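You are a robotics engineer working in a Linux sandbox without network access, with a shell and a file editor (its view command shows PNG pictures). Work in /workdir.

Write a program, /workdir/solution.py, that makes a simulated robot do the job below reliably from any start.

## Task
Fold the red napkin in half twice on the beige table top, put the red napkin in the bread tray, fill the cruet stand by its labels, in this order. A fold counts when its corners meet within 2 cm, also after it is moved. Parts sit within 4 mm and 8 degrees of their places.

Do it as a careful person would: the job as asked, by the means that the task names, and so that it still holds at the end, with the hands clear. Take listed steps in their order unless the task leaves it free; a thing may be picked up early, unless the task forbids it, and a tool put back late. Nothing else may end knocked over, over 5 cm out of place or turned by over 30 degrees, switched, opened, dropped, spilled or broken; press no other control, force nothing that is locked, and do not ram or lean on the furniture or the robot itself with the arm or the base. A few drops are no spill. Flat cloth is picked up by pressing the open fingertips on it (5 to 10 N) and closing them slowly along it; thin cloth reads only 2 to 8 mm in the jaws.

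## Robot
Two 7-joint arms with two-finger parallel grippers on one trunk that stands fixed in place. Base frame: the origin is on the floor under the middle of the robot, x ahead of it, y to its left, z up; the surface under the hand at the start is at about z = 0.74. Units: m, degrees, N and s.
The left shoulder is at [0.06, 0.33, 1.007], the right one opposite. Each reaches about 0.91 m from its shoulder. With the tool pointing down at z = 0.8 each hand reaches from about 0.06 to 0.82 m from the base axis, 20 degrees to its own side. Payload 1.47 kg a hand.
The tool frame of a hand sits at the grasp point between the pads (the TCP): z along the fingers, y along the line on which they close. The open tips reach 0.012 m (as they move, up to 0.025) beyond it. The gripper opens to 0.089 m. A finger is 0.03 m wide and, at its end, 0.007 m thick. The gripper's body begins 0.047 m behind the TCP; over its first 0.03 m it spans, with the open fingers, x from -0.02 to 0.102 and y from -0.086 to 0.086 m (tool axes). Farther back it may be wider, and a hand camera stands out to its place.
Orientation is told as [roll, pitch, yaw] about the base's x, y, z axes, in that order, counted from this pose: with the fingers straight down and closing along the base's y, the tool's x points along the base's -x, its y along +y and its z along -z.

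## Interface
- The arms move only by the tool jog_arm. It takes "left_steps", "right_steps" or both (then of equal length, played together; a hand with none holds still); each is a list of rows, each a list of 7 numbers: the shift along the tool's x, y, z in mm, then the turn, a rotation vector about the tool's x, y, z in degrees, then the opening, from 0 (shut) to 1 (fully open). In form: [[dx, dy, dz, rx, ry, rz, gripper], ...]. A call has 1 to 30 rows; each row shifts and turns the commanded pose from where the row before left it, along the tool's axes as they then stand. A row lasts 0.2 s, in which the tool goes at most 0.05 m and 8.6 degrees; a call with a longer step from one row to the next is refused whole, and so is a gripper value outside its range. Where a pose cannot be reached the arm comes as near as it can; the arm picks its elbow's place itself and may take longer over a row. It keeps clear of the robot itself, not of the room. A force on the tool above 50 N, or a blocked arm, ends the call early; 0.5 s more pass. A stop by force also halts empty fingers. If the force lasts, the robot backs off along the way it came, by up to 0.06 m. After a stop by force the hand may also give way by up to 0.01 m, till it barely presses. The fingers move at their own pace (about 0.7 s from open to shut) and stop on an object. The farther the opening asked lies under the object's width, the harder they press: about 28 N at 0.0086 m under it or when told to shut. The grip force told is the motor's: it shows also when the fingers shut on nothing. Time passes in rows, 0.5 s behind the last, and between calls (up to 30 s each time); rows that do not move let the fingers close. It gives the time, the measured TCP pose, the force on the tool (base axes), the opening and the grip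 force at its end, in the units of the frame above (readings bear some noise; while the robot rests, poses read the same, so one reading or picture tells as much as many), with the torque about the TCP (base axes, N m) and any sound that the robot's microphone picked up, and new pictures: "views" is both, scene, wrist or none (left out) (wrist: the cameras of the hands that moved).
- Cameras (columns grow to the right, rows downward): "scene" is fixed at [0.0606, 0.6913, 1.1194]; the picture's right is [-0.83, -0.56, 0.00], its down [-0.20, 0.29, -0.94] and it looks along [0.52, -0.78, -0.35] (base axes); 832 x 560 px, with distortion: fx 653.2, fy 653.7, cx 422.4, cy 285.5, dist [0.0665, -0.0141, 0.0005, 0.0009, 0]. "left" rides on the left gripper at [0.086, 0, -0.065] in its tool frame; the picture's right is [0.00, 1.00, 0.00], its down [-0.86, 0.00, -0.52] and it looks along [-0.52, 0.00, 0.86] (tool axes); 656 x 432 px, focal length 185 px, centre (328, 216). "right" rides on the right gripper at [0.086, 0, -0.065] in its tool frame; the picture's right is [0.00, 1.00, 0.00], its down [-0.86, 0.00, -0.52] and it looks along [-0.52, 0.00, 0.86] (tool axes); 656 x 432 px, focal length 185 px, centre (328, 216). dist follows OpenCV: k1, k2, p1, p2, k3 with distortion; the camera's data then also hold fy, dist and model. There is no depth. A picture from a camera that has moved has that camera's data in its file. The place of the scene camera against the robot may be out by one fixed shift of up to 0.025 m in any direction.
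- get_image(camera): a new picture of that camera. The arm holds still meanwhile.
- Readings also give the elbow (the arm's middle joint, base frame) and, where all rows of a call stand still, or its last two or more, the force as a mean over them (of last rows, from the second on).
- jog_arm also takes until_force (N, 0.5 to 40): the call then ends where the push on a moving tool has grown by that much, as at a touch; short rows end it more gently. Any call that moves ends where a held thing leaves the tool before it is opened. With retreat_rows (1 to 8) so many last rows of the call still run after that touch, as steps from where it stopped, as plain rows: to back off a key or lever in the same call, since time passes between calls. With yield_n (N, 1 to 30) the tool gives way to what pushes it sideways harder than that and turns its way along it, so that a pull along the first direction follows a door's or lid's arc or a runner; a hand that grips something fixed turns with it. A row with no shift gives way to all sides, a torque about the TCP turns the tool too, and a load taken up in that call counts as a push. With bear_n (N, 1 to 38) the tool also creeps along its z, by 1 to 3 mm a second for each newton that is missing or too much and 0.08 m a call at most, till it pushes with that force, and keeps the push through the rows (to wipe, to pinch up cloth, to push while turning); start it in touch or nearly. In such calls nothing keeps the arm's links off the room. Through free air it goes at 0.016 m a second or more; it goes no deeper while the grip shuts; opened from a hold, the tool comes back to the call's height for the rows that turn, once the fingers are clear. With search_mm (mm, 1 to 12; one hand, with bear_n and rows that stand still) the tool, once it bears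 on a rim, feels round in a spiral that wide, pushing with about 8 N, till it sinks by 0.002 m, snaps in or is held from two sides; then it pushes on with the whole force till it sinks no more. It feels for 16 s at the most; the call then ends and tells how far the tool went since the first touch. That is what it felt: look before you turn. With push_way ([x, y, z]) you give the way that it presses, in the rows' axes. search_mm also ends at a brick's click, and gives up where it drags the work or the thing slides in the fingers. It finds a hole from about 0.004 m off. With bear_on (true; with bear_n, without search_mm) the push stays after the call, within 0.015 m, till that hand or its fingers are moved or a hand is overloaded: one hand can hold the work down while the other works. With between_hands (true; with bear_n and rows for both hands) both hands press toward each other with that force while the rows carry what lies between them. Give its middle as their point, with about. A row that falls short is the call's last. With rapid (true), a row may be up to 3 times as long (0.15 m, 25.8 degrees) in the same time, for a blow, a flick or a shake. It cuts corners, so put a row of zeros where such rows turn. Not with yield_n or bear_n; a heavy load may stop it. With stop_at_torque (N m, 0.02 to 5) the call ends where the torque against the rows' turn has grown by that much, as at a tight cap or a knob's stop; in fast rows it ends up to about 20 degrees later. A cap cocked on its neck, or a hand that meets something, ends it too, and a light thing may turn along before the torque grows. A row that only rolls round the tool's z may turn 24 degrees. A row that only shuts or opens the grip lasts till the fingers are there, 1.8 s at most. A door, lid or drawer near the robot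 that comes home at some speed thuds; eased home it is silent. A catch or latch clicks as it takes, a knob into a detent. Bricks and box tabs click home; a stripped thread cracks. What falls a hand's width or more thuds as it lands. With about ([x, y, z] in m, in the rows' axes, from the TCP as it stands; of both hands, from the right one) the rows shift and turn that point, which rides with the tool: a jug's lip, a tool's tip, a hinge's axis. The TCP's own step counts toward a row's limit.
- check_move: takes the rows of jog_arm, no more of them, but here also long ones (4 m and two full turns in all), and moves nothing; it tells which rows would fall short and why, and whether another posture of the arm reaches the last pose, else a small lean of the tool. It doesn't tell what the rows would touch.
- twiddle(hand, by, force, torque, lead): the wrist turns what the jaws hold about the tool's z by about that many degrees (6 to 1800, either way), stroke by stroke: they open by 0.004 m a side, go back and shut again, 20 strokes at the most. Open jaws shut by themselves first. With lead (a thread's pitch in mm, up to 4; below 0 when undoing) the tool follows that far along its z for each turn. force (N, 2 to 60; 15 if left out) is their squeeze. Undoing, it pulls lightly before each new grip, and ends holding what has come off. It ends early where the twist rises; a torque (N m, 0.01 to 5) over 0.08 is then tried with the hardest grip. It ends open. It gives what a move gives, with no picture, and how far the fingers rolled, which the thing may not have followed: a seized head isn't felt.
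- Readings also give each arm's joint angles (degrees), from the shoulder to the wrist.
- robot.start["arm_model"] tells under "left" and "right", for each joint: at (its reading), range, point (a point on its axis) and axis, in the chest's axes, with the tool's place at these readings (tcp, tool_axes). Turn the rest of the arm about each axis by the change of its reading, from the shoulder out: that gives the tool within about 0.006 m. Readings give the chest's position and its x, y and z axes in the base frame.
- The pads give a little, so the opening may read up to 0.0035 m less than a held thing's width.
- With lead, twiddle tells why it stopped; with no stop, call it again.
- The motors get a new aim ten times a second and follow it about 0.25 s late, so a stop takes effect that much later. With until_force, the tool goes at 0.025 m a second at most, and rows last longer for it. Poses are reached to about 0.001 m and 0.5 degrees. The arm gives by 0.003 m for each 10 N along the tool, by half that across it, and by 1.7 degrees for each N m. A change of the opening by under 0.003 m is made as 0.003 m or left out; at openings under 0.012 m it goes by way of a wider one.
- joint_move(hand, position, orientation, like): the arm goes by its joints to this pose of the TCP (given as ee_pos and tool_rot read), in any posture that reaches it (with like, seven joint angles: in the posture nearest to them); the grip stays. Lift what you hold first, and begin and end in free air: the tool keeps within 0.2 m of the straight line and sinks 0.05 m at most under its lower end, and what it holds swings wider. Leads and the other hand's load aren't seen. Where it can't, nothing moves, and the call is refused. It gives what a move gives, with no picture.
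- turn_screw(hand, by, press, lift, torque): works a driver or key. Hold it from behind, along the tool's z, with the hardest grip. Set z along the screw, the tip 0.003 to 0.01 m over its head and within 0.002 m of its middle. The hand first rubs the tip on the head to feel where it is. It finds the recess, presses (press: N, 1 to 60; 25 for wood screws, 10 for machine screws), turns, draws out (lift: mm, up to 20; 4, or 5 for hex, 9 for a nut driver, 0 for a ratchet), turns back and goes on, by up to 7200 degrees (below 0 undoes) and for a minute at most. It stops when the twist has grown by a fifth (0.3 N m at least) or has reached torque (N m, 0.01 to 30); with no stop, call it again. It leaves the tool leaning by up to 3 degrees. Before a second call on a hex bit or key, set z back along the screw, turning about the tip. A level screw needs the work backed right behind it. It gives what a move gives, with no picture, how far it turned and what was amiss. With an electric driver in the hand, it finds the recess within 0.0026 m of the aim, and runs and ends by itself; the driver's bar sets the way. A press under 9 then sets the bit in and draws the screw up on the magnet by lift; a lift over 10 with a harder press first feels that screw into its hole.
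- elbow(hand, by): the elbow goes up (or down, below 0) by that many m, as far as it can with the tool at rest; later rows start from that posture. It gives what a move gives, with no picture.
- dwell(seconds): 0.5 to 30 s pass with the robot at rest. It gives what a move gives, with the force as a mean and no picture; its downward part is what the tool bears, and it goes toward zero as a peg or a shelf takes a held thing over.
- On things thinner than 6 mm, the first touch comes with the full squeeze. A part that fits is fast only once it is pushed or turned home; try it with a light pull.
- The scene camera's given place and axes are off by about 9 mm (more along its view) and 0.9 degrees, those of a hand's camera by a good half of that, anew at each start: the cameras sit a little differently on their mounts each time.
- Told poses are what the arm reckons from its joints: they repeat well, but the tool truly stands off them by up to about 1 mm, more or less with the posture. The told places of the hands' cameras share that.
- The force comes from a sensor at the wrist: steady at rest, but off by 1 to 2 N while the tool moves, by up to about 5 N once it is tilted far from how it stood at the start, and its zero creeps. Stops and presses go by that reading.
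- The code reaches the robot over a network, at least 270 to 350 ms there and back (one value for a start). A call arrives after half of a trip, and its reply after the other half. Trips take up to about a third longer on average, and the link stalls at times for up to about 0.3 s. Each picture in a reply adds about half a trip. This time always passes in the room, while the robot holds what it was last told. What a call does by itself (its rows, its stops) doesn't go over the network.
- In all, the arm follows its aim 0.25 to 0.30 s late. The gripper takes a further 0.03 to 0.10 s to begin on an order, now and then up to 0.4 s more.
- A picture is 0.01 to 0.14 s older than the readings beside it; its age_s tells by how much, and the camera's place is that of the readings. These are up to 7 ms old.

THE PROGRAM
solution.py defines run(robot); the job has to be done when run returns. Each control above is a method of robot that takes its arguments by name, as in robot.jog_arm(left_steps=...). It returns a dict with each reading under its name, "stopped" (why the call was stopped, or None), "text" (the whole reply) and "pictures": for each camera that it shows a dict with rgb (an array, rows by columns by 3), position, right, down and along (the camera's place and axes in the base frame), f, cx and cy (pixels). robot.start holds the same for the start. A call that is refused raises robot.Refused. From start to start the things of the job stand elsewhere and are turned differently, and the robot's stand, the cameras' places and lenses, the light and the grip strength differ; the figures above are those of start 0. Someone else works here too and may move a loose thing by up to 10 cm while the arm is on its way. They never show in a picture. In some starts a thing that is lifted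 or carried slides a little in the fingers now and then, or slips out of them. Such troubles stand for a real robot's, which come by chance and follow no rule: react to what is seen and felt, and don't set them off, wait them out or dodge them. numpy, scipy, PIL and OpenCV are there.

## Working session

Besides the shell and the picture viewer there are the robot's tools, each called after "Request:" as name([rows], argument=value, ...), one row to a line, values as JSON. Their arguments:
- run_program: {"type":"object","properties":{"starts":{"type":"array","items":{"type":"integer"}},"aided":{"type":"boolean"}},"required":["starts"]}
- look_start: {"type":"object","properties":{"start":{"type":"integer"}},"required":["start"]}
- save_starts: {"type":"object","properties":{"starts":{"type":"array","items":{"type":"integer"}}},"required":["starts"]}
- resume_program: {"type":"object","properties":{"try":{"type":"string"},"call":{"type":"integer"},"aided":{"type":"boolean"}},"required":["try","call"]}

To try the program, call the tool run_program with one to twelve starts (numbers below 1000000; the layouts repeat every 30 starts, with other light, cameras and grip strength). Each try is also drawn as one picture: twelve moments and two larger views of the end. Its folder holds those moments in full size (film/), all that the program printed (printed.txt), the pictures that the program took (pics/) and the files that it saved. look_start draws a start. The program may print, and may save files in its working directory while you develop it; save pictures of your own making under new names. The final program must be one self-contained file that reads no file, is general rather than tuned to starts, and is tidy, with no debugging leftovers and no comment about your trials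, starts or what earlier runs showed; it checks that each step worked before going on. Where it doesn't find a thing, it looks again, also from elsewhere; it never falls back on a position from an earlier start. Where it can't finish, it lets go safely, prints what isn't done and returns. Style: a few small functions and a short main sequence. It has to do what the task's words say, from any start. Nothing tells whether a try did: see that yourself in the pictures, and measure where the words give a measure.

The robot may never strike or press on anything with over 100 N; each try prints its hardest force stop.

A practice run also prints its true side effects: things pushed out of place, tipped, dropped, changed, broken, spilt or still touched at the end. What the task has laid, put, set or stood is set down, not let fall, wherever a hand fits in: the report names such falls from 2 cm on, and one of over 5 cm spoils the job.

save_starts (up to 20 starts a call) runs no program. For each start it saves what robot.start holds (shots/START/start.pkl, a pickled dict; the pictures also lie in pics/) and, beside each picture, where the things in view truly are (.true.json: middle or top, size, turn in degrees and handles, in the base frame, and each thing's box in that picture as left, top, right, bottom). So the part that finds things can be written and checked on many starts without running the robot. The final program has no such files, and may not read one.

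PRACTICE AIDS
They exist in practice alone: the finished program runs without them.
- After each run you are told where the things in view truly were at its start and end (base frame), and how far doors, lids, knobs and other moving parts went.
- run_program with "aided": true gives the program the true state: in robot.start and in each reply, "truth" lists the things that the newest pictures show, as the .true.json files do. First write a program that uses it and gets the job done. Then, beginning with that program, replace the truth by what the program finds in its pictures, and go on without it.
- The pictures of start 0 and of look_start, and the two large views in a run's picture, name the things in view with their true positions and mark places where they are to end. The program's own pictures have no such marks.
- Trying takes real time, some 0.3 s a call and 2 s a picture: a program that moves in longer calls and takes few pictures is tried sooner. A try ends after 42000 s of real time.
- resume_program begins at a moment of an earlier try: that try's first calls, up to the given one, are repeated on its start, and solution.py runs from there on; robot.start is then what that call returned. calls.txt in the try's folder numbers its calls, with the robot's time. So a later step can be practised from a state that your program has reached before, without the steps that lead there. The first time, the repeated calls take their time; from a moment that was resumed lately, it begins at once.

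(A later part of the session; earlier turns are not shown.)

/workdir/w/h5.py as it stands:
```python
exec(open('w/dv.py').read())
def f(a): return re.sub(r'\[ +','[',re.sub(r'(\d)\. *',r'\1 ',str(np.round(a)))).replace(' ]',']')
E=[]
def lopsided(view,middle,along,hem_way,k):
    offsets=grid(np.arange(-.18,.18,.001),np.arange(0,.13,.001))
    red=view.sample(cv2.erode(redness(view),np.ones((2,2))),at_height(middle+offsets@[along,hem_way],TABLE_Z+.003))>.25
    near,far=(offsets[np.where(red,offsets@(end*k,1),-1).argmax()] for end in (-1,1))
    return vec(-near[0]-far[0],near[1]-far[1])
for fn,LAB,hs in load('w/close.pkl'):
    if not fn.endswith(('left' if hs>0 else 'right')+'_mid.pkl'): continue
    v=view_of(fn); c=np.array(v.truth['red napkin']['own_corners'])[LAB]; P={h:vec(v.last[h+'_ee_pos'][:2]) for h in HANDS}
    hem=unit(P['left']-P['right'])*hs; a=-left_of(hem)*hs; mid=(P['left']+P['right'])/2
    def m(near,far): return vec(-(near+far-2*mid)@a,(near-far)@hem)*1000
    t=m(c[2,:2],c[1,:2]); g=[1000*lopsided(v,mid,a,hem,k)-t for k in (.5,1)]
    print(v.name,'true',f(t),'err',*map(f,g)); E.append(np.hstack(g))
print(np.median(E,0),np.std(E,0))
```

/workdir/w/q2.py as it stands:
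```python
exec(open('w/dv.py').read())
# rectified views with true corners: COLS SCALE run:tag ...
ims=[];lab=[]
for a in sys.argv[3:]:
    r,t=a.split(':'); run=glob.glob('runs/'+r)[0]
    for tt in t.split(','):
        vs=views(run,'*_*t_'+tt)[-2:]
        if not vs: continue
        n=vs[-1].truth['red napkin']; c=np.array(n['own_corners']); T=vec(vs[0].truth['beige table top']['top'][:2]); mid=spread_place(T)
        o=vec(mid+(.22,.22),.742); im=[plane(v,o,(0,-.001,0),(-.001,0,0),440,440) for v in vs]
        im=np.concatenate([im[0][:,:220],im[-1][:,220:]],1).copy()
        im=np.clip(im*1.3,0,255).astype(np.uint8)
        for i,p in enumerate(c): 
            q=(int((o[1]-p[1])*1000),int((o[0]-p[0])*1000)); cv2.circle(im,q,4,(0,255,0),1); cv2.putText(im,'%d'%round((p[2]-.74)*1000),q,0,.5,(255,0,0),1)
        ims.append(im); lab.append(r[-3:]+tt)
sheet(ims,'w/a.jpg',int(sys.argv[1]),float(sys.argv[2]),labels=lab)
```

```bash
cd /workdir; grep -E "^ROUND|^pair|pinched (left|right)|SHORT|SMOOTH" runs/033_start735/log.txt | sed -n 9,22p | cut -c1-190; echo; grep -E "^ROUND|SMOOTH|^pair" runs/033_start739/log.txt | tail -16 | cut -c1-170; python3 w/q2.py 6 0.5 '033_start735:look3,look4,look5,look10' '033_start739:look7,look7s,look8,look9' '033_start722:look2,look3,look4'
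```

```text
ROUND 2 call 54 area 0.341 [0.06  0.252 0.19  0.35 ] [0.027 0.003 0.007 0.002] t 126.3 wall 1038
pair True False [ 0.5   0.31  0.77 68.1   0.    0.  ] [ 0.41  0.1   0.77 68.1   0.    0.  ]
#57 t138.2 wall1125 pinched left [ 0.481  0.315  0.783 68.     0.223  0.018] q [  0.  10.   2. 139.  -1.  30.  71.] F [0.3, -0.2, -0.2] w 0.0
#57 t138.2 wall1125 pinched right [ 0.398  0.109  0.782 68.1   -0.167 -0.148] q [ 35.  32.  19. 108. -14.  43.  -6.] F [0.2, 0.0, -0.2] w 0.0084
ROUND 3 call 63 area 0.34 [0.066 0.243 0.191 0.355] [0.037 0.002 0.006 0.003] t 149.3 wall 1234
pair False False [ 0.51  0.3   0.77 14.01  0.    0.  ] [   0.39    0.06    0.77 -102.64    0.      0.  ]
#66 t168.6 wall1450 pinched left [ 0.506  0.304  0.783 14.     0.073  0.121] q [  3.  14.   0. 134.  -0.  32.  18.] F [-0.3, 0.0, 0.4] w 0.0
#66 t168.6 wall1450 pinched right [   0.388    0.063    0.782 -102.9     -0.217   -0.053] q [ 54.  24.  -4. 118.   3.  38. 151.] F [-0.1, -0.3, 0.3] w 0.002
ROUND 4 call 72 area 0.337 [0.057 0.245 0.185 0.345] [0.039 0.    0.004 0.003] t 178.9 wall 1566
pair True False [ 0.51  0.3   0.77 65.75  0.    0.  ] [ 0.41  0.1   0.77 65.75  0.    0.  ]
#75 t190.9 wall1673 pinched left [ 0.493  0.306  0.783 65.799  0.305  0.192] q [  2.  12.   2. 137.  -1.  31.  70.] F [0.0, 0.2, 0.2] w 0.0
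#75 t190.9 wall1673 pinched right [ 0.396  0.106  0.782 65.7    0.009 -0.223] q [ 35.  31.  19. 109. -15.  42.  -4.] F [0.0, 0.0, 0.3] w 0.0024
ROUND 5 call 81 area 0.346 [0.061 0.303 0.184 0.29 ] [0.    0.043 0.004 0.004] t 202.1 wall 1770
pair True False [ 0.51  0.3   0.77 66.51  0.    0.  ] [ 0.42  0.09  0.77 66.51  0.    0.  ]

SMOOTH right 0.031 [  0.32   0.02   0.77 134.11   0.     0.  ]
ROUND 10s call 176 area 1.032 [0.288 0.326 0.333 0.322] [0.028 0.007 0.004 0.001] t 463.4 wall 3850
pair True False [ 0.56  0.24  0.77 88.34  0.    0.  ] [  0.55  -0.05   0.77 -91.66   0.     0.  ]
ROUND 11 call 187 area 1.02 [0.289 0.322 0.331 0.317] [0.031 0.006 0.006 0.001] t 489.2 wall 4057
SMOOTH right 0.031 [  0.33   0.02   0.77 133.86   0.     0.  ]
ROUND 11s call 195 area 1.029 [0.291 0.324 0.333 0.317] [0.027 0.006 0.005 0.001] t 513.9 wall 4146
pair True False [ 0.56  0.24  0.77 88.69  0.    0.  ] [  0.55  -0.05   0.77 -91.31   0.     0.  ]
ROUND 12 call 206 area 1.022 [0.29  0.322 0.334 0.318] [0.032 0.009 0.005 0.001] t 539.8 wall 4336
SMOOTH right 0.032 [  0.32   0.02   0.77 133.5    0.     0.  ]
ROUND 12s call 214 area 1.03 [0.294 0.324 0.334 0.316] [0.028 0.005 0.005 0.   ] t 563.7 wall 4419
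pair True False [ 0.56  0.24  0.77 87.9   0.    0.  ] [  0.55  -0.05   0.77 -92.1    0.     0.  ]
ROUND 13 call 225 area 1.023 [0.303 0.326 0.328 0.301] [0.03  0.005 0.006 0.001] t 590.6 wall 4609
SMOOTH right 0.03 [  0.33   0.02   0.77 133.75   0.     0.  ]
ROUND 13s call 233 area 1.021 [0.291 0.326 0.328 0.317] [0.027 0.005 0.006 0.   ] t 615.9 wall 4691
pair True False [ 0.55  0.24  0.77 89.13  0.    0.  ] [  0.55  -0.05   0.77 -90.87   0.     0.  ]
ROUND 14 call 244 area 1.03 [0.289 0.33  0.331 0.318] [0.03  0.004 0.003 0.001] t 641.4 wall 4890
```

View /workdir/w/a.jpg

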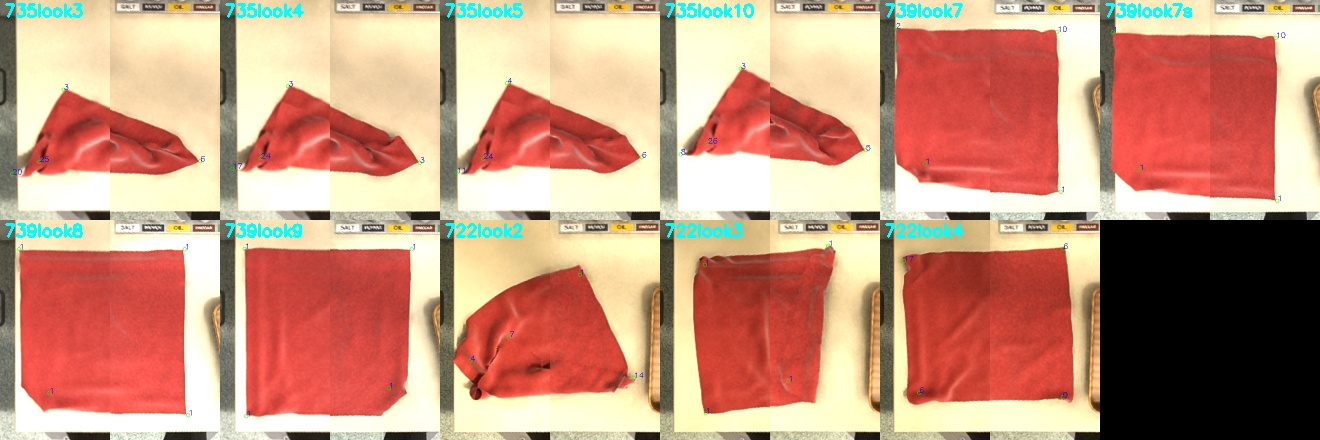

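```bash
cd /workdir; sed -i "s/_mid.pkl'): continue/_pinched.pkl') or abs(load(fn)['last']['right_ee_pos'][2]-.787)>.02: continue/" w/h5.py; python3 w/h5.py | tail -38 | cut -c1-70 | awk '{printf "%s | ", $0} NR%2==0{print ""}' | sed 's/_pinched true//g; s/_left//g; s/_right//g'; cat w/ed.py mk.sh; cp -r src src_033
```

```text
661_107 [-2 -2] err [8 41] [8 41] | 664_101 [4 3] err [-4 0] [-12 4] | 
666_105 [17 -17] err [3 -4] [2 -4] | 668_108 [6 -5] err [3 -3] [3 -3] | 
669_116 [1 4] err [2 -1] [4 -3] | 673_178 [26 -27] err [1 -2] [1 -2] | 
680_122 [14 -6] err [3 0] [1 1] | 682_146 [-2 16] err [5 -3] [6 -4] | 
683_110 [0 7] err [3 -3] [2 -3] | 687_102 [14 5] err [6 -6] [7 -7] | 
690_228 [-3 5] err [-5 -3] [16 -23] | 692_111 [-16 24] err [2 1] [12 -9] | 
692_214 [-6 5] err [2 1] [3 0] | 693_108 [8 -9] err [5 -0] [4 1] | 
693_120 [5 -6] err [4 -1] [5 -2] | 695_128 [8 -9] err [-1 -1] [0 -2] | 
698_137 [29 -23] err [-1 -0] [-0 -1] | 701_112 [-27 16] err [17 5] [17 5] | 
703_122 [-6 9] err [-6 1] [6 -7] | 705_155 [4 -4] err [24 38] [24 38] | 
706_223 [8 3] err [-7 -0] [-10 2] | 713_097 [6 2] err [-1 2] [-10 9] | 
722_103 [-5 33] err [6 -1] [5 -1] | 723_113 [8 -13] err [4 -10] [6 -12] | 
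725_122 [8 -10] err [1 -1] [-0 0] | 727_175 [25 -12] err [-9 2] [-9 2] | 
728_233 [20 1] err [-6 -4] [-8 -3] | 731_130 [-15 10] err [30 9] [28 10] | 
731_142 [-17 7] err [32 10] [29 11] | 731_229 [16 -4] err [-0 -3] [1 -4] | 
731_241 [20 -3] err [0 -2] [0 -2] | 733_163 [0 24] err [-0 2] [-0 2] | 
733_175 [3 20] err [-2 2] [-1 1] | 735_188 [19 -16] err [-4 -0] [-4 -0] | 
743_173 [-1 39] err [4 -4] [-8 3] | 747_112 [3 10] err [3 2] [3 2] | 
[ 1.954 -0.288  2.228 -0.481] [ 9.091  9.859  9.706 11.105] | def sub(f,a,b,n=1):
    f='/workdir/src/'+f; s=open(f).read(); assert a in s,(f,a); open(f,'w').write(s.replace(a,b,n))
def cut(f,a,b,new=''):
    f='/workdir/src/'+f; s=open(f).read(); i=s.index(a); j=s.index(b,i) if b else len(s); open(f,'w').write(s[:i]+new+s[j:])
#!/bin/sh
cd /workdir; cat src/[a-h]_*.py src/dev.py w/$1.py > solution.py; python3 -c "import solution" && wc -l solution.py
```

```bash
cd /workdir; ls; wc -l src/*; cat mk.sh; cat src/a_base.py src/b_rig.py
```

```text
mk.sh
pics
runs
shots
solution.py
src
src_030
src_031
src_032
src_033
start0
w
  185 src/a_base.py
  212 src/b_rig.py
  174 src/c_find.py
  159 src/d_napkin.py
   64 src/dev.py
  276 src/e_cruets.py
  469 src/f_cloth.py
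   73 src/g_main.py
 1612 total
#!/bin/sh
cd /workdir; cat src/[a-h]_*.py src/dev.py w/$1.py > solution.py; python3 -c "import solution" && wc -l solution.py
"""Fold the napkin in half twice, lay it in the bread tray, then fill the cruet stand.

Lengths are in metres and angles in degrees, in the base frame. A hand's pose is
(x, y, z, spin, lean_x, lean_y): spin is the bearing of the camera side of the hand, and
lean is how far the fingers point towards +x and +y instead of straight down.
"""
import itertools
from collections import namedtuple

import cv2
import numpy as np
from scipy.ndimage import gaussian_filter1d, map_coordinates, maximum_filter1d, minimum_filter1d
from scipy.optimize import least_squares, linear_sum_assignment
from scipy.spatial.transform import Rotation

HANDS = ("left", "right")
TABLE_Z = 0.74
OPEN, FINGERTIP = 0.0887, 0.024
UP, DOWN = np.array([0.0, 0.0, 1.0]), np.diag([-1.0, 1.0, -1.0])


class Failed(Exception):
    """A step could not be finished."""


# ---------------------------------------------------------------- geometry

def vec(*parts):
    return np.hstack(parts).astype(float)


def norm(v):
    return np.linalg.norm(v, axis=-1)


def unit(v):
    return v / np.maximum(norm(v), 1e-9)[..., None]


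def heading(angle):
    return np.stack([np.cos(np.radians(angle)), np.sin(np.radians(angle))], -1)


def bearing(v):
    return np.degrees(np.arctan2(v[..., 1], v[..., 0]))


def left_of(v):
    return np.stack([-v[..., 1], v[..., 0]], -1)


def wrap(angle, middle=0, period=360):
    return (angle - middle + period / 2) % period + middle - period / 2


def grid(*ranges):
    return np.stack(np.meshgrid(*ranges, indexing="ij"), -1).reshape(-1, len(ranges))


def at_height(places, z):
    return np.concatenate([places[..., :2], np.full(places.shape[:-1] + (1,), z)], -1)


def turned(rotvec):
    return Rotation.from_rotvec(np.reshape(rotvec, (-1, 3)), degrees=True).as_matrix().reshape(np.shape(rotvec) + (3,))


def tool_axes(pose):
    """The tool's x, y and z as columns, for one pose or many."""
    spin, lean_x, lean_y = np.moveaxis(pose[..., 3:6], -1, 0)
    return (turned(np.stack([lean_y, -lean_x, 0 * spin], -1))
            @ turned(np.stack([0 * spin, 0 * spin, spin + 180], -1)) @ DOWN)


def box(centre, half, rotvec=(0, 0, 0), rounding=0.0):
    return vec(centre), vec(half), turned(rotvec), rounding


def distance_to(points, boxes):
    """Signed distance from each point to the nearest box."""
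    nearest = np.full(points.shape[:-1], 1.0)
    for centre, half, axes, rounding in boxes:
        out = np.abs((points - centre) @ axes) - half
        nearest = np.minimum(nearest, norm(np.maximum(out, 0)) + np.minimum(out.max(-1), 0) - rounding)
    return nearest


def room_for(centres, radii, boxes):
    """Least distance from a set of balls to the boxes."""
    return (distance_to(centres, boxes) - radii).min(-1)


# ---------------------------------------------------------------- kinematics

FOLDED = vec(30, -45, 0, 90, 0, 135, 90)


class Arm:
    """Kinematics and bulk of one arm; every method works on many postures at once."""

    def __init__(self, start, hand):
        model, chest = start["arm_model"][hand], vec(start["chest position"])
        self.sign = 1 if hand == "left" else -1
        self.points, self.axes = np.array(model["point"]) + chest, unit(np.array(model["axis"]))
        self.tcp, self.tool = model["tcp"] + chest, np.array(model["tool_axes"]).T
        self.zero, self.limits = vec(model["at"]), np.array(model["range"]) + [6, -6]
        self.shoulder = self.points[0]

    def forward(self, joints):
        """TCP, tool axes, and the point and axis of each joint."""
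        rot, shift = np.tile(np.eye(3), (len(joints), 1, 1)), np.zeros((len(joints), 3))
        points, axes = [], []
        for point, axis, angle in zip(self.points, self.axes, (joints - self.zero).T):
            points.append(rot @ point + shift)
            axes.append(rot @ axis)
            rot = rot @ turned(np.outer(angle, axis))
            shift = points[-1] - rot @ point
        return rot @ self.tcp + shift, rot @ self.tool, np.stack(points, 1), np.stack(axes, 1)

    def inverse(self, poses, swing):
        """Joint angles with the third one held at swing, and whether they reach the poses."""
        outward, goal = bearing(poses[:, :2] - self.shoulder[:2]), tool_axes(poses)
        joints = np.tile(vec(0, 15, 0, 95, 0, 60, 0), (len(poses), 1))
        joints[:, 2] = swing
        joints[:, 0] = -self.sign * outward - 0.7 * joints[:, 2]
        joints[:, 6] = self.sign * (poses[:, 3] - outward)
        for _ in range(25):
            tcp, tool, points, axes = self.forward(joints)
            error = np.c_[poses[:, :3] - tcp, 0.3 * Rotation.from_matrix(goal @ tool.mT).as_rotvec()]
            slopes = np.concatenate([np.cross(axes, tcp[:, None] - points), 0.3 * axes], 2)
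            slopes[:, 2] = 0
            step = np.degrees(slopes @ np.linalg.solve(slopes.mT @ slopes + 2e-4 * np.eye(6), error[..., None]))[..., 0]
            joints = np.clip(joints + step / np.maximum(1, norm(step) / 30)[:, None], *self.limits.T)
        return joints, (norm(error) < 0.001) & (joints[:, 3] > 30) & (joints[:, 5] > 8)

    def in_reach(self, pose):
        """The pose with the least further lean about the fingertips that the arm needs; low down, both tips stay level."""
        angles, radial = vec(0, 8, -8, 15, -15, 22, -22, 30, -30, 38, -38, 45, -45), unit(pose[:2] - self.shoulder[:2])
        leans = np.concatenate([np.outer(angles[:7 if pose[2] < 0.79 else 0], heading(pose[3])), np.outer(angles, radial)])
        poses = pose + np.c_[np.zeros((len(leans), 4)), leans]
        tools = tool_axes(poses)
        poses[:, :3] += 0.015 * np.abs(tools[:, 2:, 0]) * UP - FINGERTIP * (tools[..., 2] + UP)
        return poses[self.inverse(poses, 0)[1].argmax()]

    def balls(self, joints, opening=OPEN):
        """Centres and radii of balls that cover the arm, with a margin, and its hand."""
        tcp, tool, points, axes = self.forward(joints)
        elbow, wrist = points[:, 3], points[:, 5]
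        knee = wrist - axes[:, 4] * ((wrist - elbow) * axes[:, 4]).sum(1, keepdims=True)
        spine = np.stack([elbow, knee, 0.7 * knee + 0.3 * wrist, 0.4 * knee + 0.6 * wrist, wrist], 1)
        links = np.concatenate([spine, spine - 0.08 * axes[:, [3, 3, 3, 5, 5]], points[:, 6:]], 1)
        hand, radii = hand_balls(tcp, tool, opening)
        return np.concatenate([links, hand], 1), np.r_[np.full(links.shape[1], 0.066), radii]

    def clearance(self, joints, opening, boxes):
        return room_for(*self.balls(joints, opening), boxes)

    def route(self, start, goal, boxes):
        """Postures that lead to goal: straight there, or by way of others where that gives more room."""
        stops = np.array([start, goal, np.r_[goal[:6], start[6]], np.r_[start[:6], goal[6]]]
                         + [vec(base, *FOLDED[1:]) for base in (start[0], FOLDED[0])]
                         + [vec(40, -15, 0, 120, 0, 75, roll) for roll in (start[6], goal[6])])
        legs = np.linspace(stops[:, None] + 0 * stops, stops + 0 * stops[:, None], 12)
        lack = np.maximum(0.02 - self.clearance(legs.reshape(-1, 7), OPEN, boxes), 0).reshape(legs.shape[:3])
        cost = 1 + np.abs(legs[-1] - legs[0]).max(-1) / 90 + 10 * lack.sum(0) + 300 * np.maximum(np.diff(lack, axis=0), 0).sum(0)
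        ways = [(0, *between, 1) for count in range(3) for between in itertools.permutations(range(2, len(stops)), count)]
        return stops[list(min(ways, key=lambda way: cost[way[:-1], way[1:]].sum())[1:])]


def hand_balls(tcp, tool, opening):
    """Centres and radii of balls that cover a hand with its camera."""
    finger = [(x, side * (opening / 2 + y), z, r) for x in (-0.011, 0.011) for side in (-1, 1)
              for y, z, r in ((0.004, 0.02, 0.005), (0.004, 0.005, 0.005), (0.018, -0.018, 0.011),
                              (0.025, -0.035, 0.012), (0.03, -0.052, 0.012))]
    body = [(0, y, z, 0.04) for y in (-0.022, 0.022) for z in (-0.105, -0.14)]
    balls = np.array(finger + body + [(0.086, 0, -0.07, 0.03), (0.06, 0, -0.11, 0.02)])
    return tcp[..., None, :] + balls[:, :3] @ tool.mT, balls[:, 3]


def furniture(table):
    """Keep-out zones round the table's middle: the cabinet, its handle, the mixer and the leaflet."""
    middle = vec(table, TABLE_Z)
    return [box(middle + (0.25, -0.895, 0), (0.5, 0.5, 2)), box(middle + (-0.28, -0.92, 0), (0.04, 0.5, 0.52)),
            box(middle + (-0.1, 0.75, 0), (0.25, 0.3, 0.2)),
            box(middle + (0.235, 0.035, 0.124), (0.17, 0.285, 0.01), (0, -54, 0))]


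# ---------------------------------------------------------------- cameras

class View:
    """One picture of a hand's camera, put right by how the camera sits on its mount (mm and degrees, picture axes)."""

    def __init__(self, picture, mount=np.zeros(6)):
        axes = np.c_[picture["right"], picture["down"], picture["along"]]
        self.position, self.axes = picture["position"] + axes @ mount[:3] / 1000, axes @ turned(mount[3:])
        self.focal, self.middle = picture["f"], vec(picture["cx"], picture["cy"]) - 0.5
        self.rgb = picture["rgb"].astype(np.float32)
        self.clear = np.ones(self.rgb.shape[:2], np.float32)
        self.tones = cv2.GaussianBlur(np.log(self.rgb + 20), (0, 0), 0.6)
        self.warmth = self.tones[..., 0] - self.tones[..., 2]
        down, right = np.gradient(self.tones, axis=(0, 1))
        self.slopes = np.stack([(right * right).sum(2), (right * down).sum(2), (down * down).sum(2)], -1)

    def hide_fingers(self, tcp, tool, width):
        """Mark the pixels that the fingers, and anything between them, may cover."""
        tip, half = 0.012 if width > 0.085 else 0.026, width / 2
        finger = np.array([(0.017, 0, 0), (0.017, 0.011, 0), (0.017, 0.014, -0.025), (0.02, 0.04, -0.036),
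                           (0.02, 0.05, -0.055), (-0.017, 0, -0.055), (-0.017, -0.001, 0)]) + (0, half, tip)
        shapes = [self.project(tcp + finger * (1, side, 1) @ tool.T).astype(np.int32) for side in (-1, 1)]
        for shape in shapes if width > 0.045 else [np.concatenate(shapes)]:
            cv2.fillConvexPoly(self.clear, cv2.convexHull(shape), 0)
        self.clear[shapes[0][4, 1]:] = 0
        return self

    def balance(self, table):
        """Measure colours against the table top's, as (brightness, red less green, green less blue)."""
        points = at_height(table + grid(np.arange(-0.35, 0.12, 0.01), np.arange(-0.35, 0.35, 0.01)), TABLE_Z)
        colours = self.tones @ np.float32([[1 / 3, 1, 0], [1 / 3, -1, 1], [1 / 3, 0, -1]])
        self.colours = colours - np.median(self.sample(colours, points)[self.sees(points)], 0)
        return self

    def project(self, points):
        rays = (points - self.position) @ self.axes
        return self.middle + self.focal * rays[..., :2] / np.maximum(rays[..., 2:], 1e-3)

    def sample(self, image, points):
        """An image derived from the picture, read at these points; 0 outside it."""
        pixels = self.project(points).astype(np.float32).reshape(-1, 1, 2)
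        parts = [cv2.remap(image, pixels[i:i + 30000], None, cv2.INTER_LINEAR) for i in range(0, len(pixels), 30000)]
        return np.concatenate(parts).reshape(points.shape[:-1] + image.shape[2:])

    def sees(self, points):
        return self.sample(self.clear, points) > 0.99


# Stretches of an open finger's outline as its camera sees it (tool axes, mm).
FINGER_OUTLINE = np.array([[(15, 50.2, 10.1), (15, 48, 10.1)], [(10, 44.5, 10), (-10, 44.5, 10)],
                           [(-15, 44.9, 7), (-15, 44.9, -16)], [(15, 53.1, -18), (15, 52.7, -6)],
                           [(15, 52.1, 2), (15, 52, 9)]]) / 1000


def calibrate(pictures, tcp, tool):
    """How the camera sits on its mount, from where its open fingers show in the pictures."""
    view = View(pictures[-1])
    bright = np.max([p["rgb"].mean(2) for p in pictures], 0)
    lines = tcp + np.stack([FINGER_OUTLINE, FINGER_OUTLINE[:, ::-1] * (1, -1, 1)]).reshape(-1, 2, 3) @ tool.T
    points = (np.linspace(lines[:, 0], lines[:, 1], 5, axis=1).reshape(-1, 3) - view.position) @ view.axes
    outward = left_of(unit(view.project(lines[:, 1]) - view.project(lines[:, 0]))).repeat(5, 0)

    def pixels(mount):
        rays = (points - mount[..., None, :3] / 1000) @ turned(mount[..., 3:])
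        return view.middle + view.focal * rays[..., :2] / rays[..., 2:]

    def shade(where):
        return np.log(map_coordinates(bright, [where[..., 1], where[..., 0]], order=1) + 10)

    mounts, steps = grid(*[np.arange(-21, 22, 1.5)] * 3, *[[0]] * 3), np.linspace(-3.5, 3.5, 29)
    mount = mounts[(shade(pixels(mounts) + 1.5 * outward) - shade(pixels(mounts) - 1.5 * outward)).sum(1).argmax()]
    for _ in range(5):
        rise = np.maximum(np.diff(shade(pixels(mount)[:, None] + steps[:, None] * outward[:, None])), 0) ** 2 + 1e-9
        edge = pixels(mount) + outward * (rise @ (steps[1:] + steps[:-1]) / 2 / rise.sum(1))[:, None]
        mount = least_squares(lambda guess: np.r_[((pixels(guess) - edge) * outward).sum(1), (4, 2, 1.5) * guess[3:]],
                              mount, loss="soft_l1", f_scale=0.5).x
    return mount


# ---------------------------------------------------------------- motion

class Rig:
    """The robot, its latest readings, and what is known about its cameras and the table's place."""

    def __init__(self, robot):
        self.robot, self.reading = robot, robot.start
        self.arms = {hand: Arm(robot.start, hand) for hand in HANDS}
        self.opening = dict.fromkeys(HANDS, OPEN)
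        self.mounts, self.table = dict.fromkeys(HANDS, np.zeros(6)), None

    def call(self, control, **arguments):
        self.reading = getattr(self.robot, control)(**arguments)
        return self.reading["stopped"]

    def joints(self, hand):
        return vec(self.reading[hand + "_joint angles"])

    def width(self, hand):
        return self.reading[hand + "_grip_width"]

    def tool(self, hand):
        return Rotation.from_euler("xyz", self.reading[hand + "_tool_rot"], degrees=True).as_matrix() @ DOWN

    def pose(self, hand):
        tcp, tool = vec(self.reading[hand + "_ee_pos"]), self.tool(hand)
        lean = np.degrees(np.arccos(min(1, -tool[2, 2]))) * unit(tool[:2, 2])
        spin = bearing(turned([-lean[1], lean[0], 0]) @ tool[:, 0])
        arm = self.arms[hand]
        return vec(tcp, wrap(spin, bearing(tcp - arm.shoulder) + arm.sign * self.joints(hand)[6]), lean)

    def picture(self, hand):
        return self.robot.get_image(camera=hand)["pictures"][hand]

    def look(self, hand):
        view = View(self.picture(hand), self.mounts[hand])
        return view.hide_fingers(self.pose(hand)[:3], self.tool(hand), self.width(hand))

    def move(self, ways, step=0.04, **options):
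        """Take each hand along straight lines through its waypoints; returns why it stopped early, if it did.

        A waypoint may give: to (the pose or its first part), by (a shift), z, spin, lean, opening, rows.
        """
        ways = {hand: way if isinstance(way, list) else [way] for hand, way in ways.items()}
        paths = {hand: [vec(self.pose(hand), self.opening[hand])] for hand in ways}
        for points in itertools.zip_longest(*ways.values(), fillvalue={}):
            goals = [waypoint(path[-1], point) for path, point in zip(paths.values(), points)]
            spans = [goal - path[-1] for path, goal in zip(paths.values(), goals)]
            count = max([p.get("rows", 1) for p in points] + [norm(s[:3]) / step for s in spans]
                        + [(abs(s[3]) + norm(s[4:6])) / 8 for s in spans])
            for path, goal in zip(paths.values(), goals):
                path.extend(np.linspace(path[-1], goal, int(np.ceil(count)) + 1)[1:])
        rows = {hand: as_rows(np.array(path)) for hand, path in paths.items()}
        for first in range(0, len(next(iter(rows.values()))), 30):
            part = {hand: rows[hand][first:first + 30] for hand in rows}
            stopped = self.call("jog_arm", **{hand + "_steps": part[hand] for hand in part}, **options)
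            self.opening.update({hand: part[hand][-1][6] * OPEN for hand in part})
            if stopped:
                return stopped
            slack = 0.03 if "bear_n" in options else 0.012
            if any(norm(self.pose(hand)[:3] - paths[hand][first + len(part[hand])][:3]) > slack for hand in part):
                log('SHORT', [(h, self.pose(h), paths[h][-1]) for h in part])
                return "fell short"
        return None

    def swing(self, hand, joints, halvings=2):
        """Go straight to a posture by the joints, in shorter legs if the robot refuses."""
        tcp, tool = self.arms[hand].forward(joints[None])[:2]
        angles = Rotation.from_matrix(tool[0] @ DOWN).as_euler("xyz", degrees=True)
        try:
            return self.call("joint_move", hand=hand, position=tcp[0].tolist(), orientation=angles.tolist(),
                             like=joints.tolist())
        except self.robot.Refused:
            if not halvings:
                return "refused"
        return self.swing(hand, (self.joints(hand) + joints) / 2, halvings - 1) or self.swing(hand, joints, halvings - 1)

    def go_to(self, hand, joints):
        """Bring a raised hand to a posture, round the furniture and the other arm."""
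        other = other_hand(hand)
        centres, radii = self.arms[other].balls(self.joints(other)[None])
        boxes = [box(centre, (0, 0, 0), rounding=radius) for centre, radius in zip(centres[0], radii) if radius > 0.025]
        if self.table is not None:
            boxes += furniture(self.table) + [box(vec(self.table, TABLE_Z), (0.38, 0.36, 0.1))]
        for _ in range(3):
            if np.abs(joints - self.joints(hand)).max() < 3:
                return
            if not any(self.swing(hand, stop) for stop in self.arms[hand].route(self.joints(hand), joints, boxes)):
                return
            self.move({hand: dict(by=(0, 0.03 * np.sign(0.05 - self.pose(hand)[1]), 0.03))})
        raise Failed(f"the {hand} arm finds no way")

    def travel(self, hand, pose):
        """Go to a pose through free air, with the elbow as square as the furniture allows."""
        arm, swings = self.arms[hand], vec(0, -20, -40)
        joints, reached = arm.inverse(np.tile(arm.in_reach(pose), (3, 1)), swings)
        room = np.minimum(arm.clearance(joints, OPEN, [] if self.table is None else furniture(self.table)), 0.03)
        self.go_to(hand, joints[np.where(reached, room + 1e-4 * swings, -1).argmax()])

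    def travel_both(self, poses):
        """Move both hands, first the one whose goal is farther from the other hand."""
        for hand in sorted(HANDS, key=lambda hand: -norm(poses[hand][:3] - self.pose(other_hand(hand))[:3])):
            self.travel(hand, poses[hand])

    def rest(self, hand):
        """Bring a raised hand to its resting place, out of the other one's way."""
        if hand == "left":
            self.travel(hand, vec(0.28, 0.42, 1.1, 20, 0, 0))
        else:
            self.go_to(hand, FOLDED)


def other_hand(hand):
    return HANDS[hand == "left"]


def waypoint(state, point):
    """The pose and opening that a waypoint asks for, starting from state."""
    state = state.copy()
    for key, first in (("to", 0), ("z", 2), ("spin", 3), ("lean", 4), ("opening", 6)):
        if key in point:
            state[first:first + np.size(point[key])] = point[key]
    state[:3] += point.get("by", 0)
    return state


def as_rows(path):
    tools = tool_axes(path)
    shifts = (np.diff(path[:, :3], axis=0)[:, None] @ tools[:-1])[:, 0]
    turns = Rotation.from_matrix(tools[:-1].mT @ tools[1:]).as_rotvec(degrees=True)
    return np.c_[1000 * shifts, turns, np.clip(path[1:, 6] / OPEN, 0, 1)].tolist()
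```

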